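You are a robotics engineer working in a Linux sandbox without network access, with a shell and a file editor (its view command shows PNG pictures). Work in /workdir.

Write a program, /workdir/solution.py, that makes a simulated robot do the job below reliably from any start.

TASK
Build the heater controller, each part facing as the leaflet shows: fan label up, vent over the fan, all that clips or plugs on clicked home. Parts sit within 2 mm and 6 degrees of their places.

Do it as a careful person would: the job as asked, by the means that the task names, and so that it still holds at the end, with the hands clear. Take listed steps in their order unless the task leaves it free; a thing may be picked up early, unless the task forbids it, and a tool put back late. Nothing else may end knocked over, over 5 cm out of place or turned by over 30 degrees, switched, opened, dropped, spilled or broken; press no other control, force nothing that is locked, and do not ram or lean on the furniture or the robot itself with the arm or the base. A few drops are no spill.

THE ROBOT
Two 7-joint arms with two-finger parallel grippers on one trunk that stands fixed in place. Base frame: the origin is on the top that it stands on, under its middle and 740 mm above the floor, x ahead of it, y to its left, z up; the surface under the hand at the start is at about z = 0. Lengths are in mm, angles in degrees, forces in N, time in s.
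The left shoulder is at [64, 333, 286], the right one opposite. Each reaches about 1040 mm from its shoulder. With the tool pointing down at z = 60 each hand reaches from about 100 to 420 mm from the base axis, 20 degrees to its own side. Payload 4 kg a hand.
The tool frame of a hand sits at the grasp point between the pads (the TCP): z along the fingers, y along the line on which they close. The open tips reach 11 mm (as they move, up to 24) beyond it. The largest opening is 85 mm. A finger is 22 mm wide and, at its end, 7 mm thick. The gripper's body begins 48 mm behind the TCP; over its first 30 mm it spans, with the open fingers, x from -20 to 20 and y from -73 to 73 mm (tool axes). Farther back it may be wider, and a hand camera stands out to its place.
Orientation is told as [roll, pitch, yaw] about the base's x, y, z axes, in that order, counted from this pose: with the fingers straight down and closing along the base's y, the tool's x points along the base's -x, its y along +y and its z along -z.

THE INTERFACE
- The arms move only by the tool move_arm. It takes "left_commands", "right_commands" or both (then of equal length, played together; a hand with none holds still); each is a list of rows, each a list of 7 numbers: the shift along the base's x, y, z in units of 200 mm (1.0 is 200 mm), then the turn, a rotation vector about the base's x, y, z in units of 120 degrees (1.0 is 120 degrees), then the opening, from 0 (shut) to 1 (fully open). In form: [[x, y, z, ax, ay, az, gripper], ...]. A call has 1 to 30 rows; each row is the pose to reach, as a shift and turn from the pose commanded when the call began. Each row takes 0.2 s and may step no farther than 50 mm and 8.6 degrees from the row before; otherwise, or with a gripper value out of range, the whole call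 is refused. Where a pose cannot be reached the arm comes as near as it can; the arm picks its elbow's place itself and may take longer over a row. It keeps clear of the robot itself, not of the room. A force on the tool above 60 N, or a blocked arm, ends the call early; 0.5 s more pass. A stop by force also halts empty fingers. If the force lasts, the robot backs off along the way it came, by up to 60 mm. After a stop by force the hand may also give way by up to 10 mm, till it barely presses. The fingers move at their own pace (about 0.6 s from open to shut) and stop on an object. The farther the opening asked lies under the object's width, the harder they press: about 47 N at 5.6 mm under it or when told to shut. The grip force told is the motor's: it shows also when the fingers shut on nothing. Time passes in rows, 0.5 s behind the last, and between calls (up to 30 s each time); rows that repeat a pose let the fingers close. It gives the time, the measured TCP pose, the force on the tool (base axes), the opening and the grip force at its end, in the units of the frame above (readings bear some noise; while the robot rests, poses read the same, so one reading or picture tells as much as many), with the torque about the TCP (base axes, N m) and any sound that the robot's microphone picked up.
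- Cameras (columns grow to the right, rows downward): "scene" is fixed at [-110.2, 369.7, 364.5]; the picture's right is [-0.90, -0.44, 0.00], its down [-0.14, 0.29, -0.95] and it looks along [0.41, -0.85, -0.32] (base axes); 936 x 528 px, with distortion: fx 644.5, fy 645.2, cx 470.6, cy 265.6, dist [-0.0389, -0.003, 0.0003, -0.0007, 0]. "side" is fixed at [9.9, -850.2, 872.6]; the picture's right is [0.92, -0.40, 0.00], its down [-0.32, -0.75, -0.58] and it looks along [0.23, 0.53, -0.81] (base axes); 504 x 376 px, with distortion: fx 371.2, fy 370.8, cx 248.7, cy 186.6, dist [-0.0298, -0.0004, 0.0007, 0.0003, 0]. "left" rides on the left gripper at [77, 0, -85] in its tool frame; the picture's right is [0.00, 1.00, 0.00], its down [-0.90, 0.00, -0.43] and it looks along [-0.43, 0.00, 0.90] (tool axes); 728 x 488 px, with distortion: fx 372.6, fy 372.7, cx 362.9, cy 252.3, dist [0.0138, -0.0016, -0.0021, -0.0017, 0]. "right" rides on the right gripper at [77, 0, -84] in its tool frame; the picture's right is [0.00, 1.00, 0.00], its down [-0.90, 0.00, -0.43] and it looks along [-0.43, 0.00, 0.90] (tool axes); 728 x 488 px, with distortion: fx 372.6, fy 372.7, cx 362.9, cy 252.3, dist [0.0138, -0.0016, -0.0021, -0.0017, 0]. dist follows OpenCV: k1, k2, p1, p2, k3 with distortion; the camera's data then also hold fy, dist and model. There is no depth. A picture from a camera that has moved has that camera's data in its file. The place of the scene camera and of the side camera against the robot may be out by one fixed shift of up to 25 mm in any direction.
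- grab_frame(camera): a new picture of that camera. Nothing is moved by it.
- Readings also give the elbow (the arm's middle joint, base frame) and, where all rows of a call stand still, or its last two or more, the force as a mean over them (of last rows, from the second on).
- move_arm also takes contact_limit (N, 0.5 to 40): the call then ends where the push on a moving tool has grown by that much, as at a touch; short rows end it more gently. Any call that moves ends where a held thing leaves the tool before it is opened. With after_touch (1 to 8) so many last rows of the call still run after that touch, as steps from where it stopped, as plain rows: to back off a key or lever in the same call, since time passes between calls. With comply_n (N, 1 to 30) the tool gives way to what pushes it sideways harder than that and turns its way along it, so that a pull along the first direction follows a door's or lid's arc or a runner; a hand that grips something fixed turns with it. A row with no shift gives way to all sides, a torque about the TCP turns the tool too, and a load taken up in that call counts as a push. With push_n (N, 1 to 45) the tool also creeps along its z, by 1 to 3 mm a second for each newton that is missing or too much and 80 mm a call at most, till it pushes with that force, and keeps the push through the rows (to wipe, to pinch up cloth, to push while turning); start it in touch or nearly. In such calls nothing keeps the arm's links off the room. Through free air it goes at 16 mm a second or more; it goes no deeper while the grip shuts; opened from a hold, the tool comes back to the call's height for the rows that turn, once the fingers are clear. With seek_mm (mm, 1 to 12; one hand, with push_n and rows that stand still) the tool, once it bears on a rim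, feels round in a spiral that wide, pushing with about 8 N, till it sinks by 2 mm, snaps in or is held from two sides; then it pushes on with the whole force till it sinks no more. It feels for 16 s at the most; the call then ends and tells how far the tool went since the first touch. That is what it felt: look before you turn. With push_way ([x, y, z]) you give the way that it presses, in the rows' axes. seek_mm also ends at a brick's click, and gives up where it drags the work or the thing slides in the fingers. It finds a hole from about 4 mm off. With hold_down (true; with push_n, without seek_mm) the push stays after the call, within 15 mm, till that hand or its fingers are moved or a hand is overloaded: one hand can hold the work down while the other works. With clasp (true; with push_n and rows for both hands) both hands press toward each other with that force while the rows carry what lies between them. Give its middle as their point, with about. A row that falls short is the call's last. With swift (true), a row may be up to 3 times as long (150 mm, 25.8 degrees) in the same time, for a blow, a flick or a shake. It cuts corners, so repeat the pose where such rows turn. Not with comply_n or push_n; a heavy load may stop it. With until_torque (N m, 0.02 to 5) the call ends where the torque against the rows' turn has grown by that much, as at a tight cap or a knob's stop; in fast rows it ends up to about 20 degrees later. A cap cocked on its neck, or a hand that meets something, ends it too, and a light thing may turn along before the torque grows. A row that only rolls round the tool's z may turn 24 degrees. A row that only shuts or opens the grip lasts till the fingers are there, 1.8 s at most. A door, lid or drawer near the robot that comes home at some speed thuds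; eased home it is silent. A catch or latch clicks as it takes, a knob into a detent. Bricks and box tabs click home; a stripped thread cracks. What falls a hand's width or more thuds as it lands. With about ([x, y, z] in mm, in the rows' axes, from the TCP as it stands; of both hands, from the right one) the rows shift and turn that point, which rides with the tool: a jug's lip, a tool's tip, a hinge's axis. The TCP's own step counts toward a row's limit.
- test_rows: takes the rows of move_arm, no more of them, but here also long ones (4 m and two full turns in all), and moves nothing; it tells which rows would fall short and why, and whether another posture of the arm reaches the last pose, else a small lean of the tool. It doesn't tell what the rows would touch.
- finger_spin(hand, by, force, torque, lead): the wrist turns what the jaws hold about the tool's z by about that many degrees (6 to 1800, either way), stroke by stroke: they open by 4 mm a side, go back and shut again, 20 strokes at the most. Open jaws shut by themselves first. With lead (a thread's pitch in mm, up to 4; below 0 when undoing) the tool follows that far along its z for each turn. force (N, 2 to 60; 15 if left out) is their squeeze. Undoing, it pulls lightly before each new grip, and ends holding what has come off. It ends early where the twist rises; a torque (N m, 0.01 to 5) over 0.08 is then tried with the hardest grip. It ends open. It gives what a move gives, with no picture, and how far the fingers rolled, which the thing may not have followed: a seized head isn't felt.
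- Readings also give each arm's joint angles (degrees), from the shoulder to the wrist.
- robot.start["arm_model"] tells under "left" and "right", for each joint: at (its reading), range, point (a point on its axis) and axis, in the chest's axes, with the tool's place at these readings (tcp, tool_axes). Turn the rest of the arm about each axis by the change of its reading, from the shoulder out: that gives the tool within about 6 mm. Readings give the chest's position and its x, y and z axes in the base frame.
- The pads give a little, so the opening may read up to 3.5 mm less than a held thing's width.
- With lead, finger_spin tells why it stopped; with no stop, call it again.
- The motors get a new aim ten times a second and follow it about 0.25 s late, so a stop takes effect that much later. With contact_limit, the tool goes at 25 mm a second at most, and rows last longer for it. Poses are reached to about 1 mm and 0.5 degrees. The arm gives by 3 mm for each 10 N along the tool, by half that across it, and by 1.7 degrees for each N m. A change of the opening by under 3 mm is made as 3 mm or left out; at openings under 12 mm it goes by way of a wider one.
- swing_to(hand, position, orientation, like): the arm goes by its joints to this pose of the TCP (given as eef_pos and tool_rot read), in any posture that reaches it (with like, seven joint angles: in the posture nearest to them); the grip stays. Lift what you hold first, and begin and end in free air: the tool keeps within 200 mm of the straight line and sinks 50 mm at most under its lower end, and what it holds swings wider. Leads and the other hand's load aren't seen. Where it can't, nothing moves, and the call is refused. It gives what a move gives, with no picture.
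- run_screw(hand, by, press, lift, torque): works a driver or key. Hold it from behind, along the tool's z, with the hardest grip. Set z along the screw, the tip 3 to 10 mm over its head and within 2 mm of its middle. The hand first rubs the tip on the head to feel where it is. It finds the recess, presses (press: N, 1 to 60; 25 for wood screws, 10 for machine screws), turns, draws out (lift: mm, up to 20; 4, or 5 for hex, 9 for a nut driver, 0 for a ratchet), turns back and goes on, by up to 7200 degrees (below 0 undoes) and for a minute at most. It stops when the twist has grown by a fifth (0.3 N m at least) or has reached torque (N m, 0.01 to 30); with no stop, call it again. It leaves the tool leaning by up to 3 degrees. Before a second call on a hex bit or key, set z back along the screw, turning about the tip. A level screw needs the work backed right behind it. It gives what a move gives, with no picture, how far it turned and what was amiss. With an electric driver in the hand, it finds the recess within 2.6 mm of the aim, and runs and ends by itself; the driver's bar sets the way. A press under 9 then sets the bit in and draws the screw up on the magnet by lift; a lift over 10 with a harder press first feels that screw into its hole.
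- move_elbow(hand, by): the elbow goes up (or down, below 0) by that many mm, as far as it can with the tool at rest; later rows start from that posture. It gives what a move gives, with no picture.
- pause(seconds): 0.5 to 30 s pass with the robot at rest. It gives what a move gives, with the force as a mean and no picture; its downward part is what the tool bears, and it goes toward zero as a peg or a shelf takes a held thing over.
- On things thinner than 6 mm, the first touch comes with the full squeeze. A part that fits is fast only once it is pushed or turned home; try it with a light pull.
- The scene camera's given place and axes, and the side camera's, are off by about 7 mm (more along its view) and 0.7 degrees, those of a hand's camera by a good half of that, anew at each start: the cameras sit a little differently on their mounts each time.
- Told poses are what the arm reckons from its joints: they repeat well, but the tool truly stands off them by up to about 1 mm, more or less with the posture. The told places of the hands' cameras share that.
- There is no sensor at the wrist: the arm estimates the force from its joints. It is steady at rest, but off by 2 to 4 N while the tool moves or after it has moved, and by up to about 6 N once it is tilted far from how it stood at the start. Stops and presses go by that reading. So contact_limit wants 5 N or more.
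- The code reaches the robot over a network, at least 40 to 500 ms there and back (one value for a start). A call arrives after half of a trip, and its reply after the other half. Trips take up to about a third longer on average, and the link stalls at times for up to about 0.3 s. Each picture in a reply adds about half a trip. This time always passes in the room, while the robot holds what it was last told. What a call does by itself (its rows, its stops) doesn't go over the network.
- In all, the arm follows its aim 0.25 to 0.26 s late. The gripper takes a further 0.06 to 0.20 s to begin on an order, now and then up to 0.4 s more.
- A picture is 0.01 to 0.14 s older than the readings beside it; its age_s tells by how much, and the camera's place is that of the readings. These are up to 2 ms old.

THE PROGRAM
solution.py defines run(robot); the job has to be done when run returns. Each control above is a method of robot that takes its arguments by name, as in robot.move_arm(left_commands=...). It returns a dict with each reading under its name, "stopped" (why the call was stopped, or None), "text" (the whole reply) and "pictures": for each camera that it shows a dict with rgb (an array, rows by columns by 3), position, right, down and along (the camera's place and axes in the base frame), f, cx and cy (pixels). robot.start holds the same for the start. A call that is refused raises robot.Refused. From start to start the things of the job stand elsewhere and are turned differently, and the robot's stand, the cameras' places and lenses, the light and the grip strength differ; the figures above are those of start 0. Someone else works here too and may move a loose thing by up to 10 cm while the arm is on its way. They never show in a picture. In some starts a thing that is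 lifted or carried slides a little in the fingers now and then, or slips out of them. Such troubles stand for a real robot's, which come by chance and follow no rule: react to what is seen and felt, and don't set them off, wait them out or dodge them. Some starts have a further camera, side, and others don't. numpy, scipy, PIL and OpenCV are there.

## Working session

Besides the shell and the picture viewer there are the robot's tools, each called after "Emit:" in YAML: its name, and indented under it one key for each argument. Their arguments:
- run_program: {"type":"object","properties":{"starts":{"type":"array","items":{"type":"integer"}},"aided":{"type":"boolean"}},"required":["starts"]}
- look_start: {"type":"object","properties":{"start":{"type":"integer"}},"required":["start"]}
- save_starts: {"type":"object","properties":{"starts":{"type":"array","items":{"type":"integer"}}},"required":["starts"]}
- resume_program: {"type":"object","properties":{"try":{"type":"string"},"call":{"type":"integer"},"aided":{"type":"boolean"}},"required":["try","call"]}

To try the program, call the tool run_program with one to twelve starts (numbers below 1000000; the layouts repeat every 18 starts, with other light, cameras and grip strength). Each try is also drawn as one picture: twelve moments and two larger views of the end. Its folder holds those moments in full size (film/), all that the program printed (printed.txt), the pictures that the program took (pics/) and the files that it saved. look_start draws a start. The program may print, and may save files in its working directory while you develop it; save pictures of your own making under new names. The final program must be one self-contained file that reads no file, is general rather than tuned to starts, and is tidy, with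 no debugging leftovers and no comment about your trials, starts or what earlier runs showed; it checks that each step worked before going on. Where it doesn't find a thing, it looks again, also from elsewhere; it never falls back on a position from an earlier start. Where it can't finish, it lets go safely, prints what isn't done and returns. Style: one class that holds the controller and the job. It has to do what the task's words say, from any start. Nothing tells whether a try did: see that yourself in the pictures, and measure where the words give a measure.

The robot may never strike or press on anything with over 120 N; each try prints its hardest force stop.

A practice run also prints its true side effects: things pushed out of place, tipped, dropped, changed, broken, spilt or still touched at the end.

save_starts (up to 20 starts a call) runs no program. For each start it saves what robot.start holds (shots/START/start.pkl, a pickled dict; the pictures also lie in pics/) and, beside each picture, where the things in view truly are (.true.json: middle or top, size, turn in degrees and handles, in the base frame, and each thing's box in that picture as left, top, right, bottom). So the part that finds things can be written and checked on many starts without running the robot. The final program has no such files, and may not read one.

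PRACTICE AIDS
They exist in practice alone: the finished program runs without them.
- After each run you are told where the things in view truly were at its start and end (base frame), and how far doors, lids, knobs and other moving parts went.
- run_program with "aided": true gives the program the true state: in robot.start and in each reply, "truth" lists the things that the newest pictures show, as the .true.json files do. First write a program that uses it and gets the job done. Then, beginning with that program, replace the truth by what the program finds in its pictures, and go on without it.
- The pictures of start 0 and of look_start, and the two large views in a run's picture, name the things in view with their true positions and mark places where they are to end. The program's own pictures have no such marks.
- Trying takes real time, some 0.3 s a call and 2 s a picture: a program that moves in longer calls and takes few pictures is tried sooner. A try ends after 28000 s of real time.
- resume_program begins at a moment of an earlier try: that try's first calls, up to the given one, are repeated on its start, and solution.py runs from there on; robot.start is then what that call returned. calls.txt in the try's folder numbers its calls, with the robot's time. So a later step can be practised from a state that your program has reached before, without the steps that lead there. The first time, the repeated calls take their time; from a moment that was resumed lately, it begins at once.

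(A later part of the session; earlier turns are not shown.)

View /tmp/sc0.png

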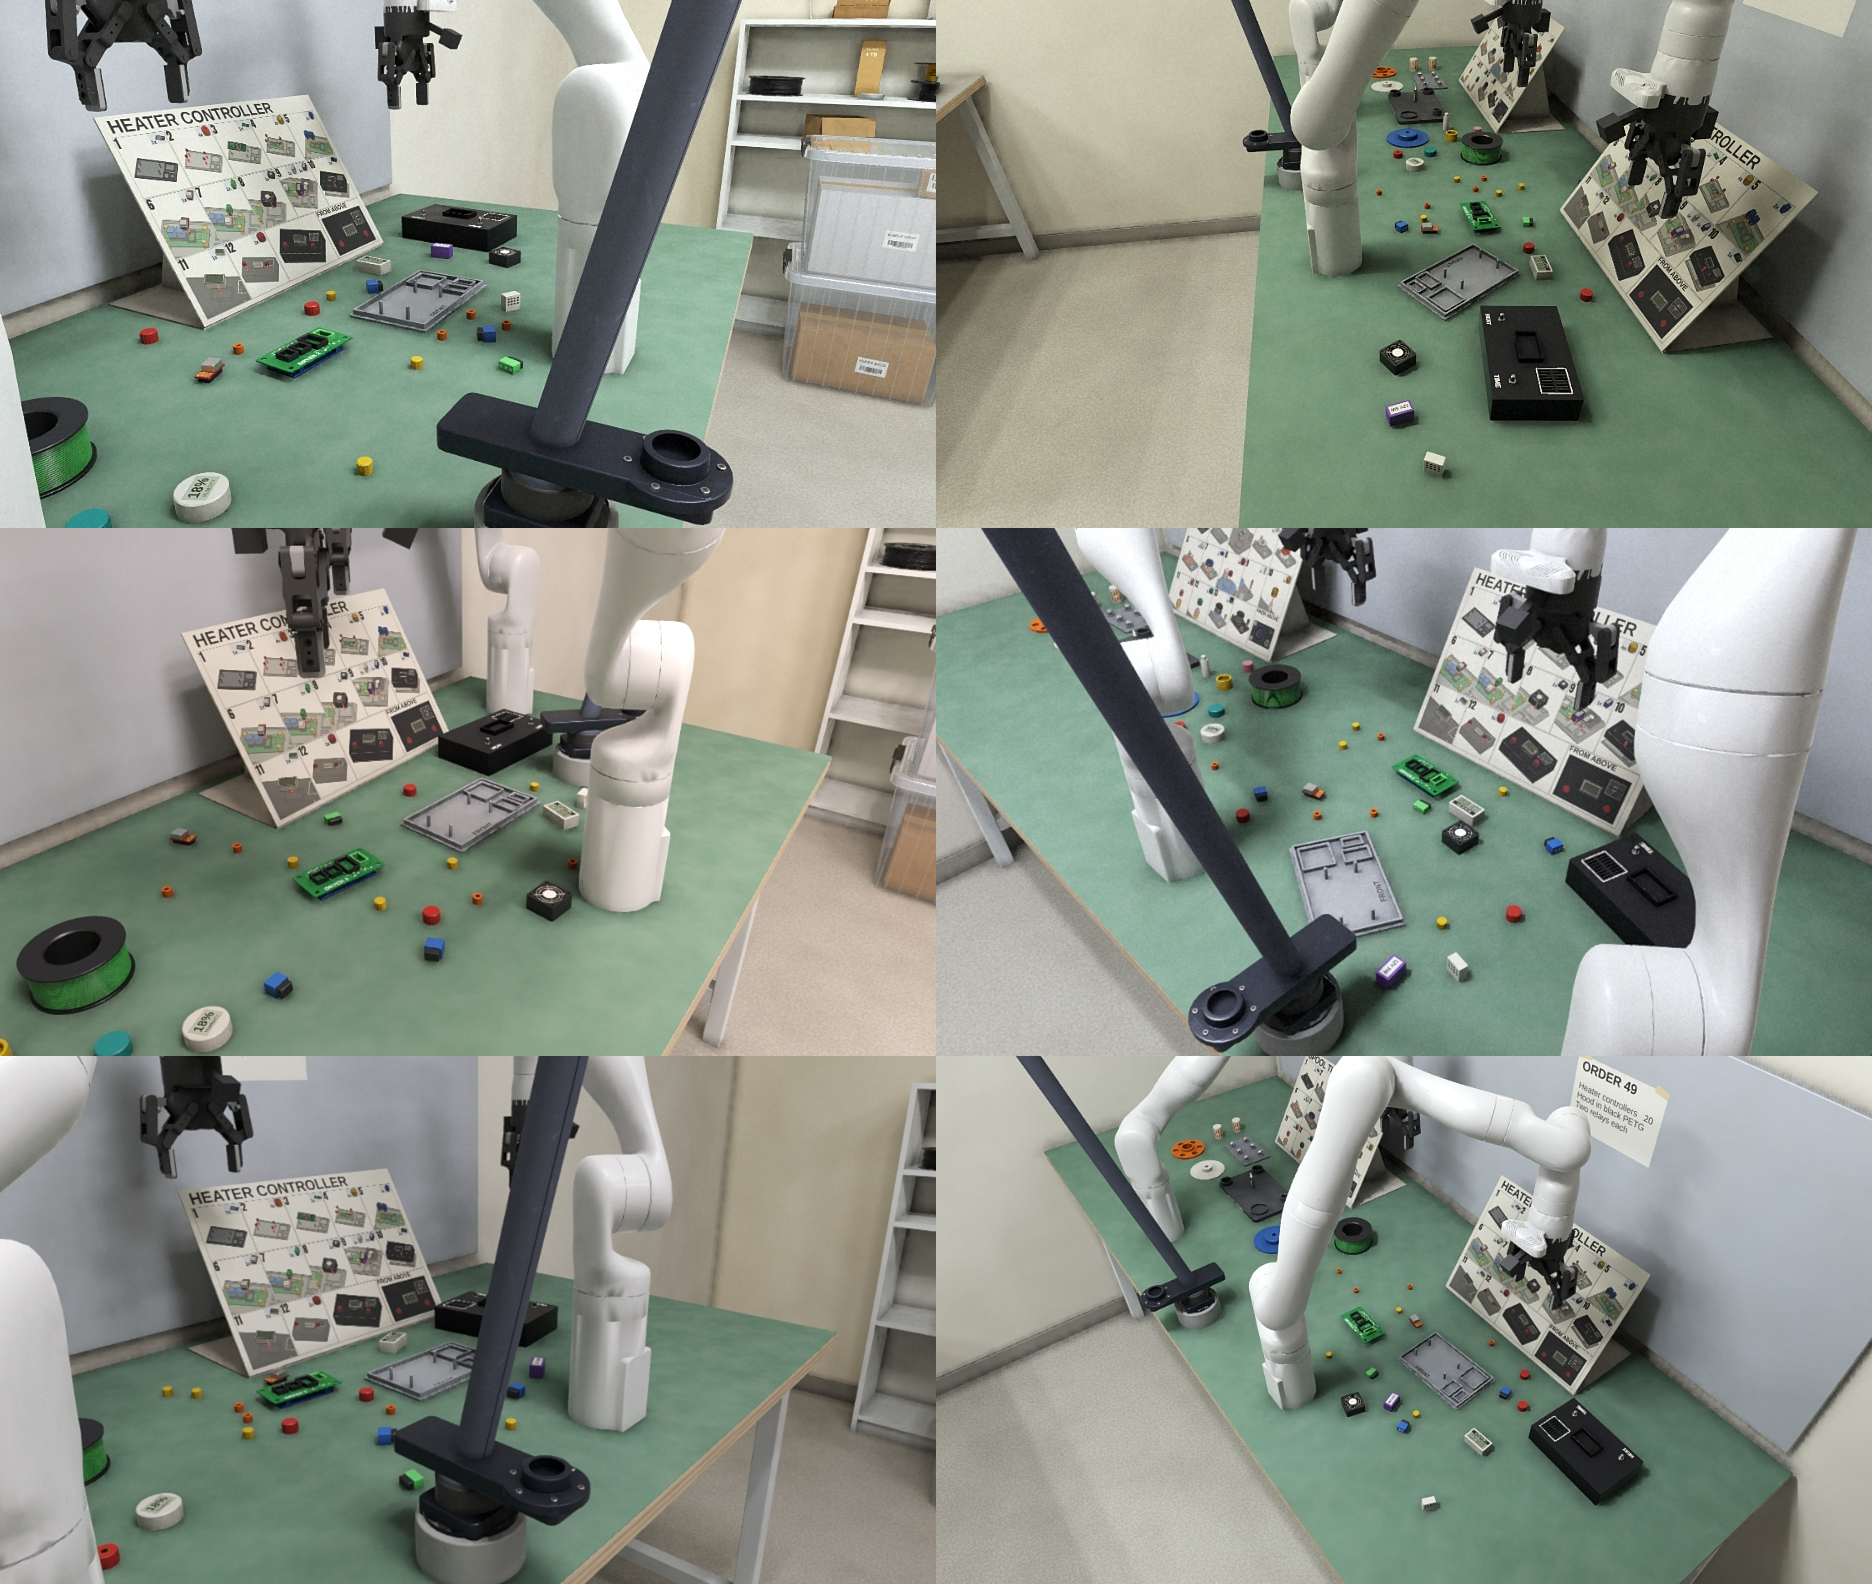

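View /tmp/sc1.png

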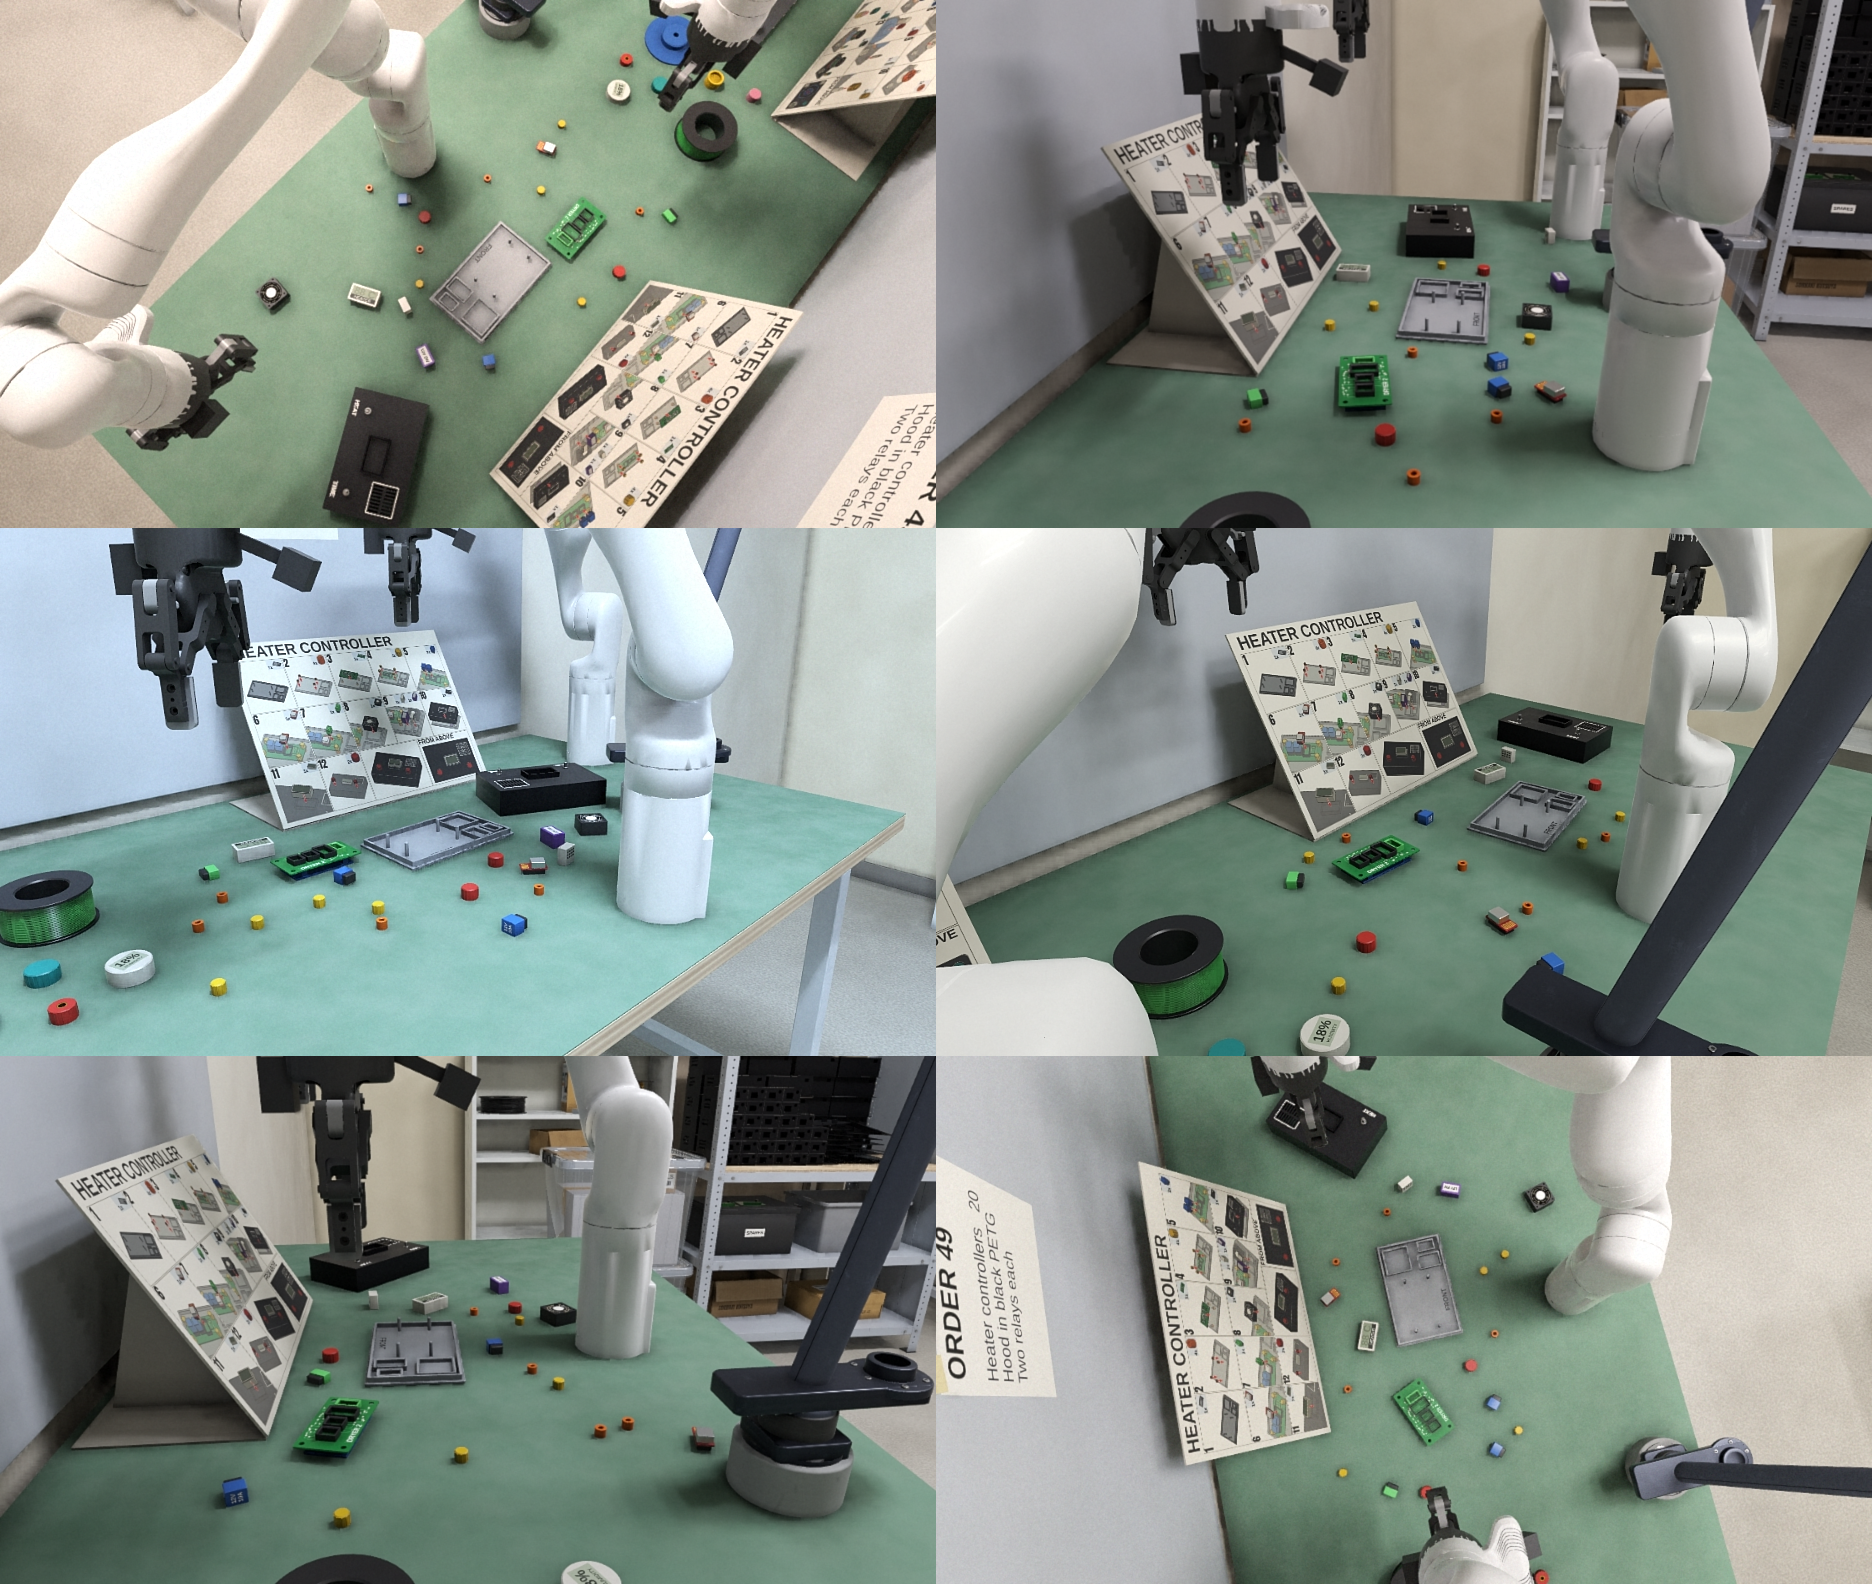

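View /tmp/sc2.png

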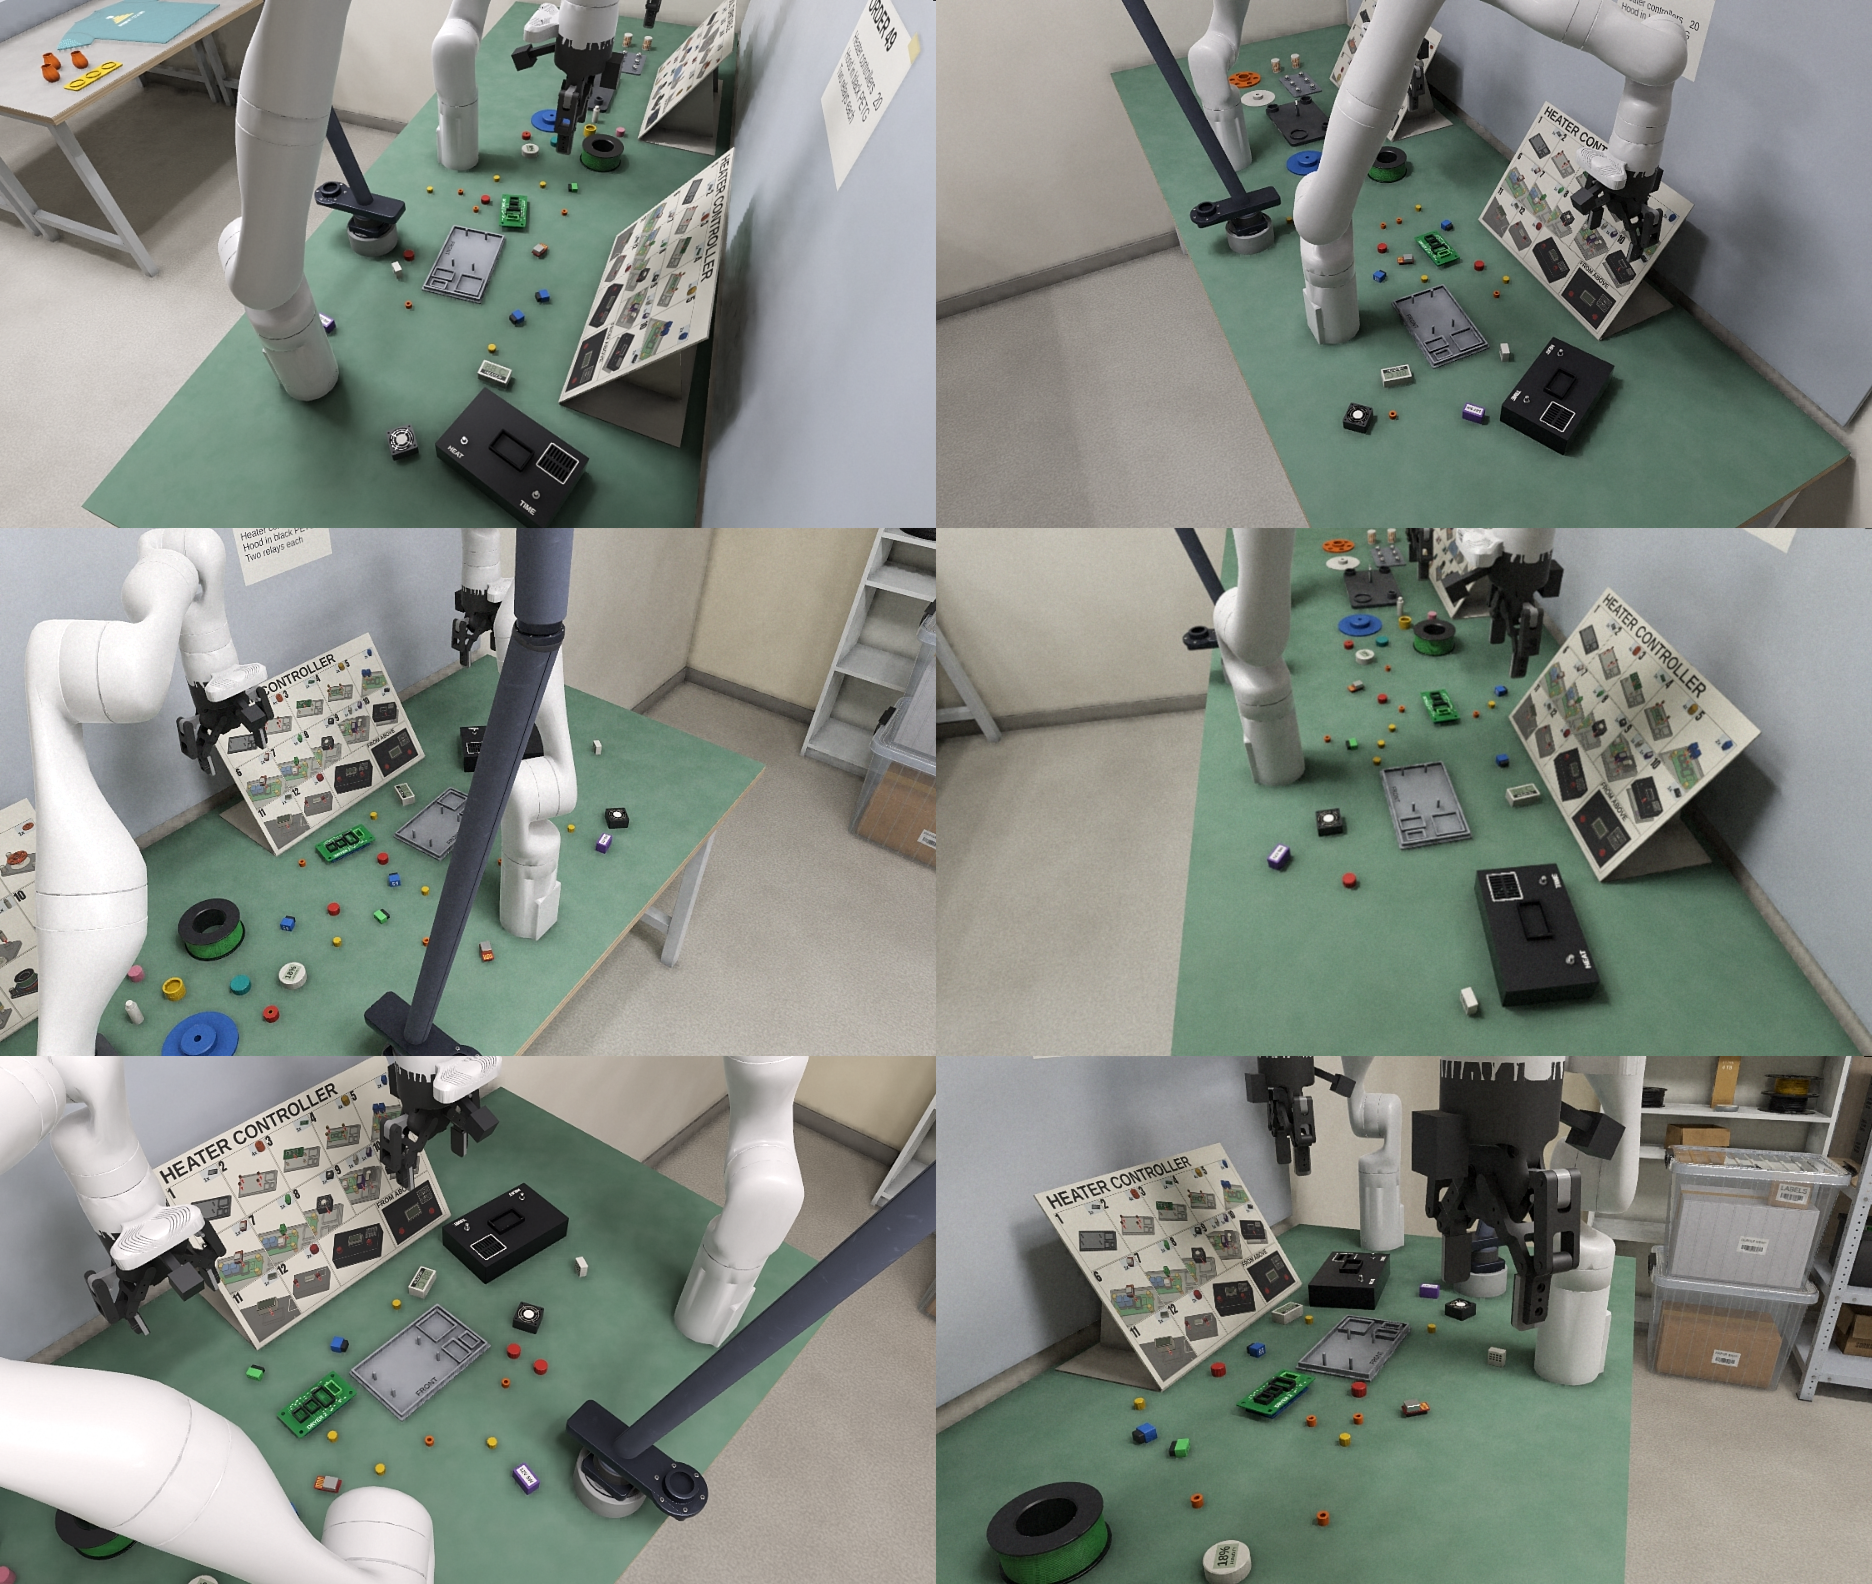

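```bash
cd /workdir; python3 - <<E
import pickle,numpy as np
for i in range(18):
    d=pickle.load(open(f'shots/{i}/start.pkl','rb'))
    print(i,d['left_eef_pos'],d['left_tool_rot'],d['right_eef_pos'],d['right_tool_rot'],d['chest position'],d['chest axes'][0],d['pictures']['scene']['position'],d['pictures']['side']['position'],d['pictures']['left']['f'],d['pictures']['right']['f'], d['arm_model']['left']['point'][0], d['left_joint angles'][6], d['right_joint angles'][6])
E
```

```text
0 [453.2, -79.1, 305.8] [-0.1, -0.1, 0.0] [472.6, -613.8, 261.0] [0.0, 0.0, 0.0] [-0.1, -0.1, 285.7] [1.0, -0.0004, 0.0] [-110.2  369.7  364.5] [   9.9 -850.2  872.6] 372.6 372.6 [60.0, 330.0, -128.3] 139.5 -134.1
1 [452.0, -84.7, 245.9] [0.0, 0.0, 0.0] [490.5, -570.6, 236.3] [-0.1, 0.0, 0.0] [-0.1, -0.0, 285.6] [1.0, 0.0, 0.0] [   57.9 -1212.5   646.1] [-211.   376.5 1058.2] 372.6 372.6 [60.0, 330.0, -128.3] 137.2 -138.1
2 [390.1, 378.9, 328.9] [0.0, -0.1, 0.0] [375.4, -27.3, 322.1] [0.0, 0.0, -0.1] [0.0, -0.1, 285.7] [1.0, 0.0, 0.0] [342.3 978.2 500.4] [-334.3   19.6  839.4] 372.6 372.6 [60.0, 330.0, -128.3] 145.1 134.6
3 [438.0, 400.7, 269.3] [-0.1, 0.0, 0.1] [375.0, -33.1, 292.3] [0.0, 0.0, 0.0] [0.1, 0.0, 285.7] [1.0, -0.0004, 0.0] [-256.2 -389.5  695.5] [224.  836.  597.1] 372.6 372.6 [60.0, 330.0, -128.3] 141.0 135.1
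4 [539.7, -66.7, 309.3] [0.0, 0.0, 0.1] [425.7, -650.7, 242.9] [0.0, 0.0, 0.0] [-0.1, 0.0, 285.9] [1.0, 0.0, 0.0] [-349.5  388.5  403.1] [ -75.7 -951.9  782.9] 372.6 372.6 [60.0, 330.0, -128.3] 141.5 -134.7
5 [541.2, -47.3, 299.4] [0.0, 0.1, -0.1] [439.9, -610.2, 297.3] [0.0, 0.0, 0.0] [-0.1, 0.1, 285.9] [1.0, -0.0004, 0.0] [ -305.2 -1188.7  1170.9] [  314.6 -1145.4   878.2] 372.6 372.6 [60.0, 330.0, -128.3] 139.1 -133.8
6 [372.5, -55.7, 249.2] [0.0, -0.1, 0.0] [206.0, -781.3, 289.3] [0.0, -0.1, -0.1] [-0.1, -0.0, 285.7] [1.0, -0.0004, 0.0] [ 457.2 -595.4 1019.4] [ -423.6 -1226.5   841.3] 372.6 372.6 [60.0, 330.0, -128.3] 127.6 -99.1
7 [452.8, 300.9, 242.8] [0.0, 0.0, 0.0] [443.0, -123.5, 339.6] [0.0, -0.1, -0.1] [0.1, -0.1, 285.9] [1.0, -0.0004, 0.0] [223.9 905.4 411.2] [-130.4 -489.2  836.2] 372.6 372.6 [60.0, 330.0, -128.3] 160.6 141.9
8 [470.0, 516.9, 264.7] [0.1, 0.0, 0.0] [371.7, 61.9, 307.2] [-0.1, 0.0, -0.1] [-0.0, 0.0, 286.0] [1.0, 0.0, 0.0] [ 230.7 1043.3  360.2] [-372.8  -46.2  644.2] 372.6 372.6 [60.0, 330.0, -128.3] -140.8 129.4
9 [536.6, -87.2, 318.1] [-0.1, 0.0, 0.0] [210.8, -780.9, 243.6] [0.0, -0.1, 0.1] [0.0, -0.1, 285.9] [1.0, -0.0004, 0.0] [-90.3 339.  436.5] [ 529.5 -878.1  861.4] 372.6 372.6 [60.0, 330.0, -128.3] 139.9 -99.7
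10 [375.8, -24.4, 240.2] [-0.1, 0.0, 0.0] [463.3, -541.6, 317.9] [0.0, -0.1, 0.0] [0.1, 0.0, 285.9] [1.0, 0.0, 0.0] [346.5 472.5 361.4] [ -57.3 -908.9  836.4] 372.6 372.6 [60.0, 330.0, -128.3] 128.9 -139.0
11 [374.9, -13.2, 249.2] [0.0, 0.0, 0.0] [426.4, -619.7, 261.5] [0.0, 0.0, 0.0] [0.1, 0.0, 285.7] [1.0, 0.0, 0.0] [ 374.5 -190.  1007.3] [  44.1 -880.7  873.3] 372.6 372.6 [60.0, 330.0, -128.3] 131.3 -136.1
12 [424.5, 556.1, 321.0] [0.0, 0.0, 0.0] [375.4, 24.7, 334.6] [0.0, 0.0, 0.0] [0.1, -0.2, 285.8] [1.0, 0.0, 0.0] [ 497.1 -662.2  772. ] [ -80.5  207.1 1118.2] 372.6 372.6 [60.0, 330.0, -128.3] -138.8 132.2
13 [376.6, -11.8, 259.1] [-0.1, -0.1, 0.0] [435.6, -614.4, 275.7] [-0.1, -0.1, -0.1] [-0.0, 0.1, 286.0] [1.0, -0.0004, 0.0] [ -235.  -1195.2   954.4] [ -9.4 208.1 781.2] 372.6 372.6 [60.0, 330.0, -128.3] 130.2 -135.7
14 [452.0, -81.4, 303.8] [0.0, 0.1, 0.0] [414.2, -628.4, 272.0] [0.0, 0.0, 0.0] [-0.1, -0.1, 285.7] [1.0, -0.0004, 0.0] [-390.2  329.1  927.1] [ -214.9 -1325.6   927. ] 372.6 372.6 [60.0, 330.0, -128.3] 137.3 -135.5
15 [373.6, -45.5, 238.3] [-0.1, 0.0, 0.0] [408.3, -475.7, 285.9] [0.0, 0.0, 0.0] [-0.1, -0.1, 285.7] [1.0, -0.0004, 0.0] [  131.9 -1132.9   693.1] [ -442.6 -1546.5  1141.4] 372.6 372.6 [60.0, 330.0, -128.3] 128.4 -142.1
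16 [459.3, 291.6, 250.1] [0.0, -0.1, 0.1] [373.7, -45.3, 305.6] [0.0, -0.2, 0.0] [0.1, -0.1, 285.7] [1.0, 0.0, 0.0] [-140.3  423.2  878.1] [ -98.6   69.  1373.2] 372.6 372.6 [60.0, 330.0, -128.3] 140.4 134.9
17 [397.7, 615.8, 291.0] [0.0, -0.1, 0.0] [370.7, 65.7, 283.6] [0.1, -0.1, 0.0] [0.0, 0.0, 285.9] [1.0, 0.0, 0.0] [638.9 951.7 464.8] [-415.3 -108.1  594.4] 372.6 372.6 [60.0, 330.0, -128.3] -138.7 128.3
```

```bash
mkdir -p /workdir/dev; cd /workdir; cat > dev/geo.py <<'E'
import numpy as np, cv2, json, pickle
def ray(p,uv):
    uv=np.asarray(uv,float).reshape(-1,1,2)
    K=np.array([[p['f'],0,p['cx']],[0,p.get('fy',p['f']),p['cy']],[0,0,1]])
    n=cv2.undistortPoints(uv,K,np.array(p['dist'],float)).reshape(-1,2)
    d=n[:,:1]*np.array(p['right'])+n[:,1:]*np.array(p['down'])+np.array(p['along'])
    return d
def onz(p,uv,z=0):
    d=ray(p,uv); o=np.array(p['position'],float)
    return o+d*((z-o[2])/d[:,2:])
def tri(obs):
    A=np.zeros((3,3));b=np.zeros(3)
    for p,uv in obs:
        d=ray(p,uv)[0];d/=np.linalg.norm(d);M=np.eye(3)-np.outer(d,d);A+=M;b+=M@np.array(p['position'])
    return np.linalg.solve(A,b)
E
python3 - <<E
import sys;sys.path.insert(0,'dev')
from geo import *
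P=pickle.load(open('shots/0/start.pkl','rb'))['pictures']
print(onz(P['right'],[379,226]),onz(P['left'],[282,231]),onz(P['left'],[296,362]))
print(tri([(P['scene'],[93,117]),(P['side'],[378,48])]))
print(onz(P['left'],[400,372]))
E
```

```text
[[ 531.97379069 -599.73545531    0.        ]] [[ 536.81203728 -171.98340345    0.        ]] [[ 727.92667428 -171.15298006    0.        ]]
[ 689.80600807 -172.18876823  279.84956682]
[[745.62712999 -29.85527466   0.        ]]
```

```bash
cd /workdir; cat > dev/xlib.py <<'E'
import numpy as np, pickle, cv2
from scipy.spatial.transform import Rotation as Rot
R0=np.diag([-1.,1.,-1.])
def rpy(r): return Rot.from_euler('xyz',r,degrees=True).as_matrix()@R0
def Rz(a): return Rot.from_euler('z',a,degrees=True).as_matrix()
class X:
    def __init__(s,robot):
        s.r=robot; s.last=robot.start; s.cmd={}; s.g={}; s.n=0; s.log=[]
        for h in('left','right'):
            s.sync(h); s.g[h]=min(85,s.last[h+'_finger_gap'])
    def sync(s,h): s.cmd[h]=(np.array(s.last[h+'_eef_pos'],float),rpy(s.last[h+'_tool_rot']))
    def rep(s,h,tag=''):
        l=s.last
        print(tag,'t',l['t'],l[h+'_eef_pos'],l[h+'_tool_rot'],'F',l[h+'_force'],'T',l[h+'_torque'],'gap',l[h+'_finger_gap'],l[h+'_grasp_force'],'q',l[h+'_joint angles'],'STOP' if l['stopped'] else '',l['stopped'] or '',l.get('sound',''))
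    def go(s,h,p=None,R=None,g=None,step=40,hold=0,tag='',**kw):
        p0,Ra=s.cmd[h]
        p=p0 if p is None else np.array(p,float); R=Ra if R is None else (rpy(R) if np.shape(R)==(3,) else R)
        if g is not None: s.g[h]=g
        rv=Rot.from_matrix(R@Ra.T).as_rotvec(degrees=True)
        n=int(max(1,np.ceil(np.linalg.norm(p-p0)/step),np.ceil(np.linalg.norm(rv)/8.3)))
        rows=[list((p-p0)*k/n/200)+list(rv*k/n/120)+[s.g[h]/85] for k in range(1,n+1)]
        rows+= [rows[-1]]*hold
        s.last=s.r.move_arm(**{h+'_commands':[[float(v) for v in r] for r in rows]},**kw)
        s.cmd[h]=(p,R)
        if s.last['stopped']: s.sync(h)
        s.rep(h,tag)
        return s.last
    def snap(s,cam,name):
        r=s.r.grab_frame(camera=cam); p=r['pictures'][cam]
        d=dict(p); d['reading']={k:v for k,v in s.last.items() if k not in('pictures','arm_model','text')}; d['truth']=r.get('truth')
        pickle.dump(d,open(name+'.pkl','wb')); cv2.imwrite(name+'.png',p['rgb'][...,::-1])
        return p
E
cat > dev/e1.py <<'E'
def run(robot):
    x=X(robot)
    r=x.go('left',[400,0,350]); print(r['text']); print(r.keys(), r['pictures'].keys())
    h='right'
    pitch=-36
    R=rpy([0,pitch,0])
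    al=R@np.array([-.43,0,.90])
    k=0
    for z in (215,130,50):
      for y in (-260,-390,-520):
        tgt=np.array([535+z*155/280,y,z])
        cam=tgt-al*185
        p=cam-R@np.array([77,0,-85])
        x.go(h,p,R,hold=1); x.snap(h,f'leaf{k}'); k+=1
E
cat dev/xlib.py dev/e1.py > solution.py
```

```text
(no output)
```

Emit:
run_program:
  starts: [0]
  aided: true

```text
start 0: the program ran to its end; ended at 26 s after 19 calls; force stops 0; side effects: none; picture: runs/002_start0/film.png
truly, at the start (base frame, mm): controller base middle [325.0, -390.0, 13.0], turned -90.0 degrees; controller board middle [357.0, -176.0, 17.0], turned -94.0 degrees; cooling fan middle [287.0, -604.0, 10.0], turned 165.0 degrees; power module middle [398.0, -587.0, 11.0], turned 98.0 degrees; humidity sensor middle [200.0, -419.0, 12.0], turned 145.0 degrees; board spacer middle [180.0, -357.0, 5.0], turned -125.0 degrees; board spacer middle [241.0, -295.0, 5.0], turned 35.0 degrees; board spacer middle [442.0, -153.0, 5.0], turned 76.0 degrees; board spacer middle [237.0, -369.0, 5.0], turned -38.0 degrees; board clip middle [105.0, -433.0, 6.0], turned 68.0 degrees; board clip middle [174.0, -30.0, 6.0], turned 100.0 degrees; board clip middle [231.0, -215.0, 6.0], turned -161.0 degrees; board clip middle [448.0, -340.0, 6.0], turned -82.0 degrees; relay middle [190.0, -317.0, 8.0], turned 30.0 degrees; relay middle [410.0, -396.0, 8.0], turned -135.0 degrees; radio module middle [425.0, -93.0, 9.0], turned 17.0 degrees
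truly, at the end (base frame, mm): controller base middle [325.0, -390.0, 13.0], turned -90.0 degrees; controller board middle [357.0, -176.0, 17.0], turned -94.0 degrees; cooling fan middle [287.0, -604.0, 10.0], turned 165.0 degrees; power module middle [398.0, -587.0, 11.0], turned 98.0 degrees; humidity sensor middle [200.0, -419.0, 12.0], turned 145.0 degrees; board spacer middle [180.0, -357.0, 5.0], turned -125.0 degrees; board spacer middle [241.0, -295.0, 5.0], turned 35.0 degrees; board spacer middle [442.0, -153.0, 5.0], turned 76.0 degrees; board spacer middle [237.0, -369.0, 5.0], turned -38.0 degrees; board clip middle [105.0, -433.0, 6.0], turned 68.0 degrees; board clip middle [174.0, -30.0, 6.0], turned 100.0 degrees; board clip middle [231.0, -215.0, 6.0], turned -161.0 degrees; board clip middle [448.0, -340.0, 6.0], turned -82.0 degrees; relay middle [190.0, -317.0, 8.0], turned 30.0 degrees; relay middle [410.0, -396.0, 8.0], turned -135.0 degrees; radio module middle [425.0, -93.0, 9.0], turned 17.0 degrees
-0.2, -0.1]
left_force: [1.7, -1.5, 1.0]
left_torque: [0.28, 0.1, 0.02]
left_finger_gap: 85.2
left_grasp_force: 0.1
left_joint angles: [53.0, 22.1, 14.4, 71.3, -5.4, 87.0, 140.7]
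left_elbow: [161.1, 205.9, 675.2]
right_eef_pos: [473.0, -613.4, 260.8]
right_tool_rot: [0.0, 0.0, 0.0]
right_force: [0.1, 0.6, 0.2]
right_torque: [-0.08, 0.02, -0.04]
right_finger_gap: 85.2
right_grasp_force: 0.0
right_joint angles: [-17.8, 29.3, 27.6, 78.6, -13.6, 75.4, -134.1]
right_elbow: [256.9, -400.0, 651.0]
left joints allow a turn about the tool's z of: [40.0, -360.0]
chest position: [-0.1, -0.1, 285.7]
chest axes: [[1.0, 0.0001, 0.0], [-0.0001, 1.0, 0.0], [0.0, 0.0, 1.0]]
dict_keys(['stopped', 'text', 't', 'left_eef_pos', 'left_tool_rot', 'left_force', 'left_torque', 'left_finger_gap', 'left_grasp_force', 'left_joint angles', 'left_elbow', 'right_eef_pos', 'right_tool_rot', 'right_force', 'right_torque', 'right_finger_gap', 'right_grasp_force', 'right_joint angles', 'right_elbow', "left joints allow a turn about the tool's z of", 'chest position', 'chest axes', 'truth', 'pictures']) dict_keys([])
 t 4.5 [604.5, -259.6, 279.8] [-0.1, -36.2, 0.0] F [-0.8, -0.2, 0.0] T [-0.02, 0.16, 0.12] gap 85.2 0.1 q [41.9, 15.5, 39.0, 108.7, -13.7, 23.4, -176.3]   
 t 6.6 [604.3, -390.1, 279.2] [0.0, -36.2, 0.0] F [0.1, 0.6, 0.3] T [-0.15, 0.26, 0.24] gap 85.2 0.1 q [15.2, 14.4, 30.7, 108.9, -34.3, 26.6, -141.0]   
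 t 9.6 [604.5, -519.9, 279.9] [0.0, -36.2, 0.0] F [0.0, -1.3, -1.2] T [0.14, 0.2, 0.45] gap 85.2 0.0 q [-7.4, 19.5, 27.3, 101.6, -47.0, 37.4, -116.7]   
 t 13.1 [557.4, -260.1, 194.2] [0.0, -36.2, 0.0] F [-0.4, 0.1, -0.6] T [-0.18, 0.15, 0.2] gap 85.2 0.2 q [38.1, 18.5, 32.3, 124.6, -44.5, 5.2, -147.1]   
 t 15.4 [557.1, -389.6, 194.5] [0.0, -36.2, 0.0] F [0.1, -0.5, 0.1] T [-0.03, 0.29, 0.28] gap 85.2 0.0 q [-17.3, 17.2, -7.8, 123.9, -49.5, 5.2, -121.3]   
 t 17.7 [557.0, -520.0, 194.4] [0.0, -36.2, 0.0] F [0.1, -0.2, -0.3] T [-0.17, 0.24, 0.22] gap 85.2 0.0 q [-42.1, 22.6, -14.0, 115.6, -49.7, 16.0, -104.3]   
 t 20.5 [513.0, -259.6, 113.9] [0.0, -36.2, 0.0] F [0.2, 0.6, 0.7] T [-0.23, 0.2, 0.22] gap 85.2 0.1 q [-21.5, 36.7, -49.4, 135.3, -60.3, -40.2, -126.6]   
 t 22.8 [512.8, -390.5, 114.3] [0.0, -36.2, 0.0] F [-0.3, -0.4, -0.2] T [-0.02, 0.2, 0.27] gap 85.2 0.1 q [-47.4, 35.4, -47.2, 135.8, -42.2, -25.4, -120.7]   
 t 25.0 [513.4, -520.4, 113.9] [0.0, -36.1, 0.0] F [-1.5, -1.0, 0.2] T [0.14, 0.01, 0.32] gap 85.2 0.1 q [-66.2, 37.7, -43.0, 126.2, -31.5, -7.7, -111.1]
```

```bash
cd /workdir/runs/002_start0; ls . pics film; cat calls.txt | head; python3 -c "
from PIL import Image
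for r in range(3):
  W=Image.new('RGB',(728*3,488))
  for j in range(3):
    W.paste(Image.open(f'leaf{r*3+j}.png').rotate(180),(j*728,0))
  W.save(f'/tmp/lf{r}.png')
"
```

```text
.:
calls.txt
film
film.png
leaf0.pkl
leaf0.png
leaf1.pkl
leaf1.png
leaf2.pkl
leaf2.png
leaf3.pkl
leaf3.png
leaf4.pkl
leaf4.png
leaf5.pkl
leaf5.png
leaf6.pkl
leaf6.png
leaf7.pkl
leaf7.png
leaf8.pkl
leaf8.png
pics
printed.txt
solution.py

film:
00_0s.png
01_0s.png
02_7s.png
03_7s.png
04_7s.png
05_13s.png
06_13s.png
07_21s.png
08_21s.png
09_21s.png
10_26s.png
11_26s.png

pics:
000_left.json
000_left.png
000_right.json
000_right.png
000_scene.json
000_scene.png
000_side.json
000_side.png
003_right.json
003_right.png
006_right.json
006_right.png
008_right.json
008_right.png
011_right.json
011_right.png
013_right.json
013_right.png
015_right.json
015_right.png
018_right.json
018_right.png
020_right.json
020_right.png
022_right.json
022_right.png
1 1.4 s move_arm
2 4.5 s move_arm
3 4.7 s grab_frame
4 6.6 s move_arm
5 6.9 s grab_frame
6 9.6 s move_arm
7 9.8 s grab_frame
8 13.1 s move_arm
9 13.3 s grab_frame
10 15.4 s move_arm
```

View /tmp/lf1.png

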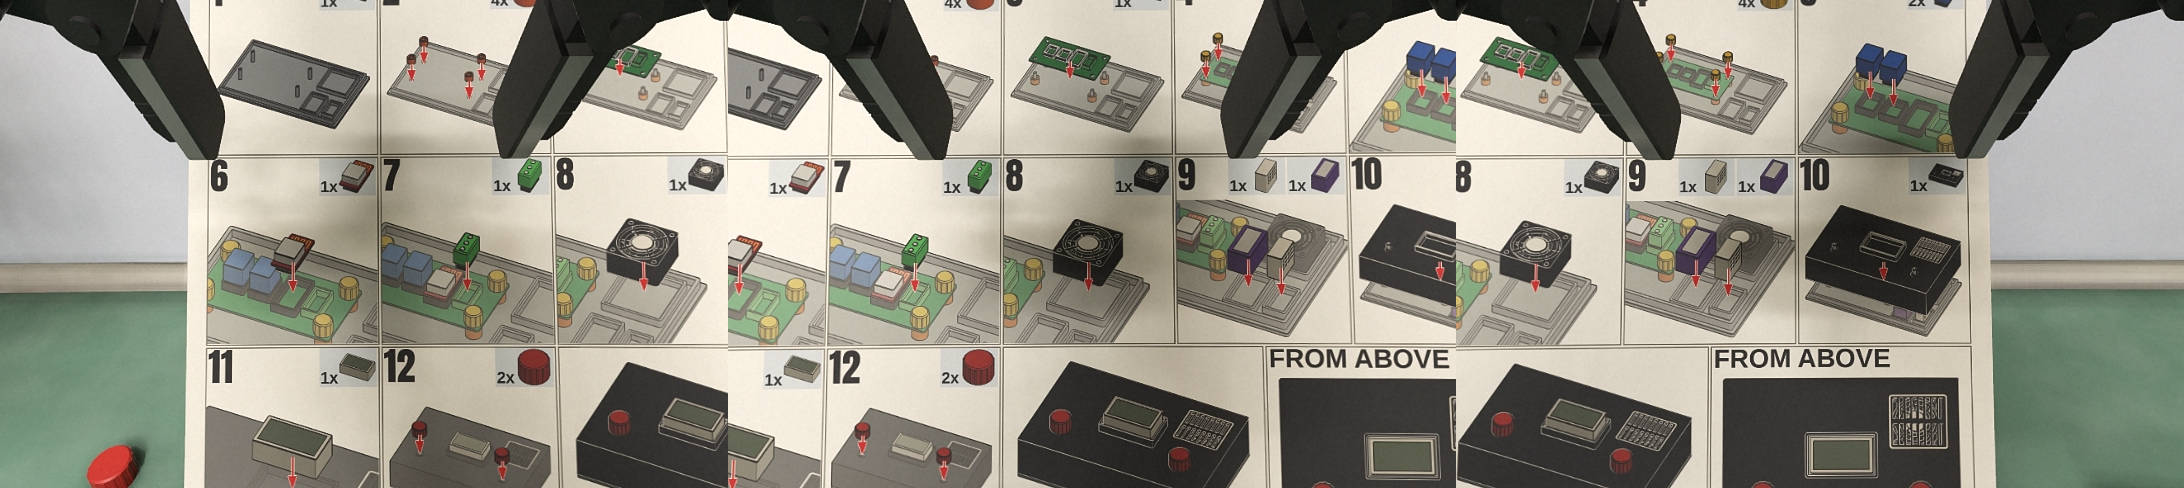

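```bash
cd /workdir/runs/002_start0; python3 -c "
from PIL import Image
a=Image.open('leaf3.png').rotate(180);b=Image.open('leaf4.png').rotate(180);c=Image.open('leaf5.png').rotate(180)
cells=[b.crop((275,0,450,160)),c.crop((345,0,520,160)),a.crop((205,158,380,345)),a.crop((380,158,555,345)),b.crop((275,158,450,345)),c.crop((168,158,343,345))]
W=Image.new('RGB',(175*3*3,187*3*2))
for i,k in enumerate(cells): W.paste(k.resize((k.width*3,k.height*3),Image.LANCZOS),((i%3)*525,(i//3)*561))
W.save('/tmp/a.png')
"
```

```text
(no output)
```

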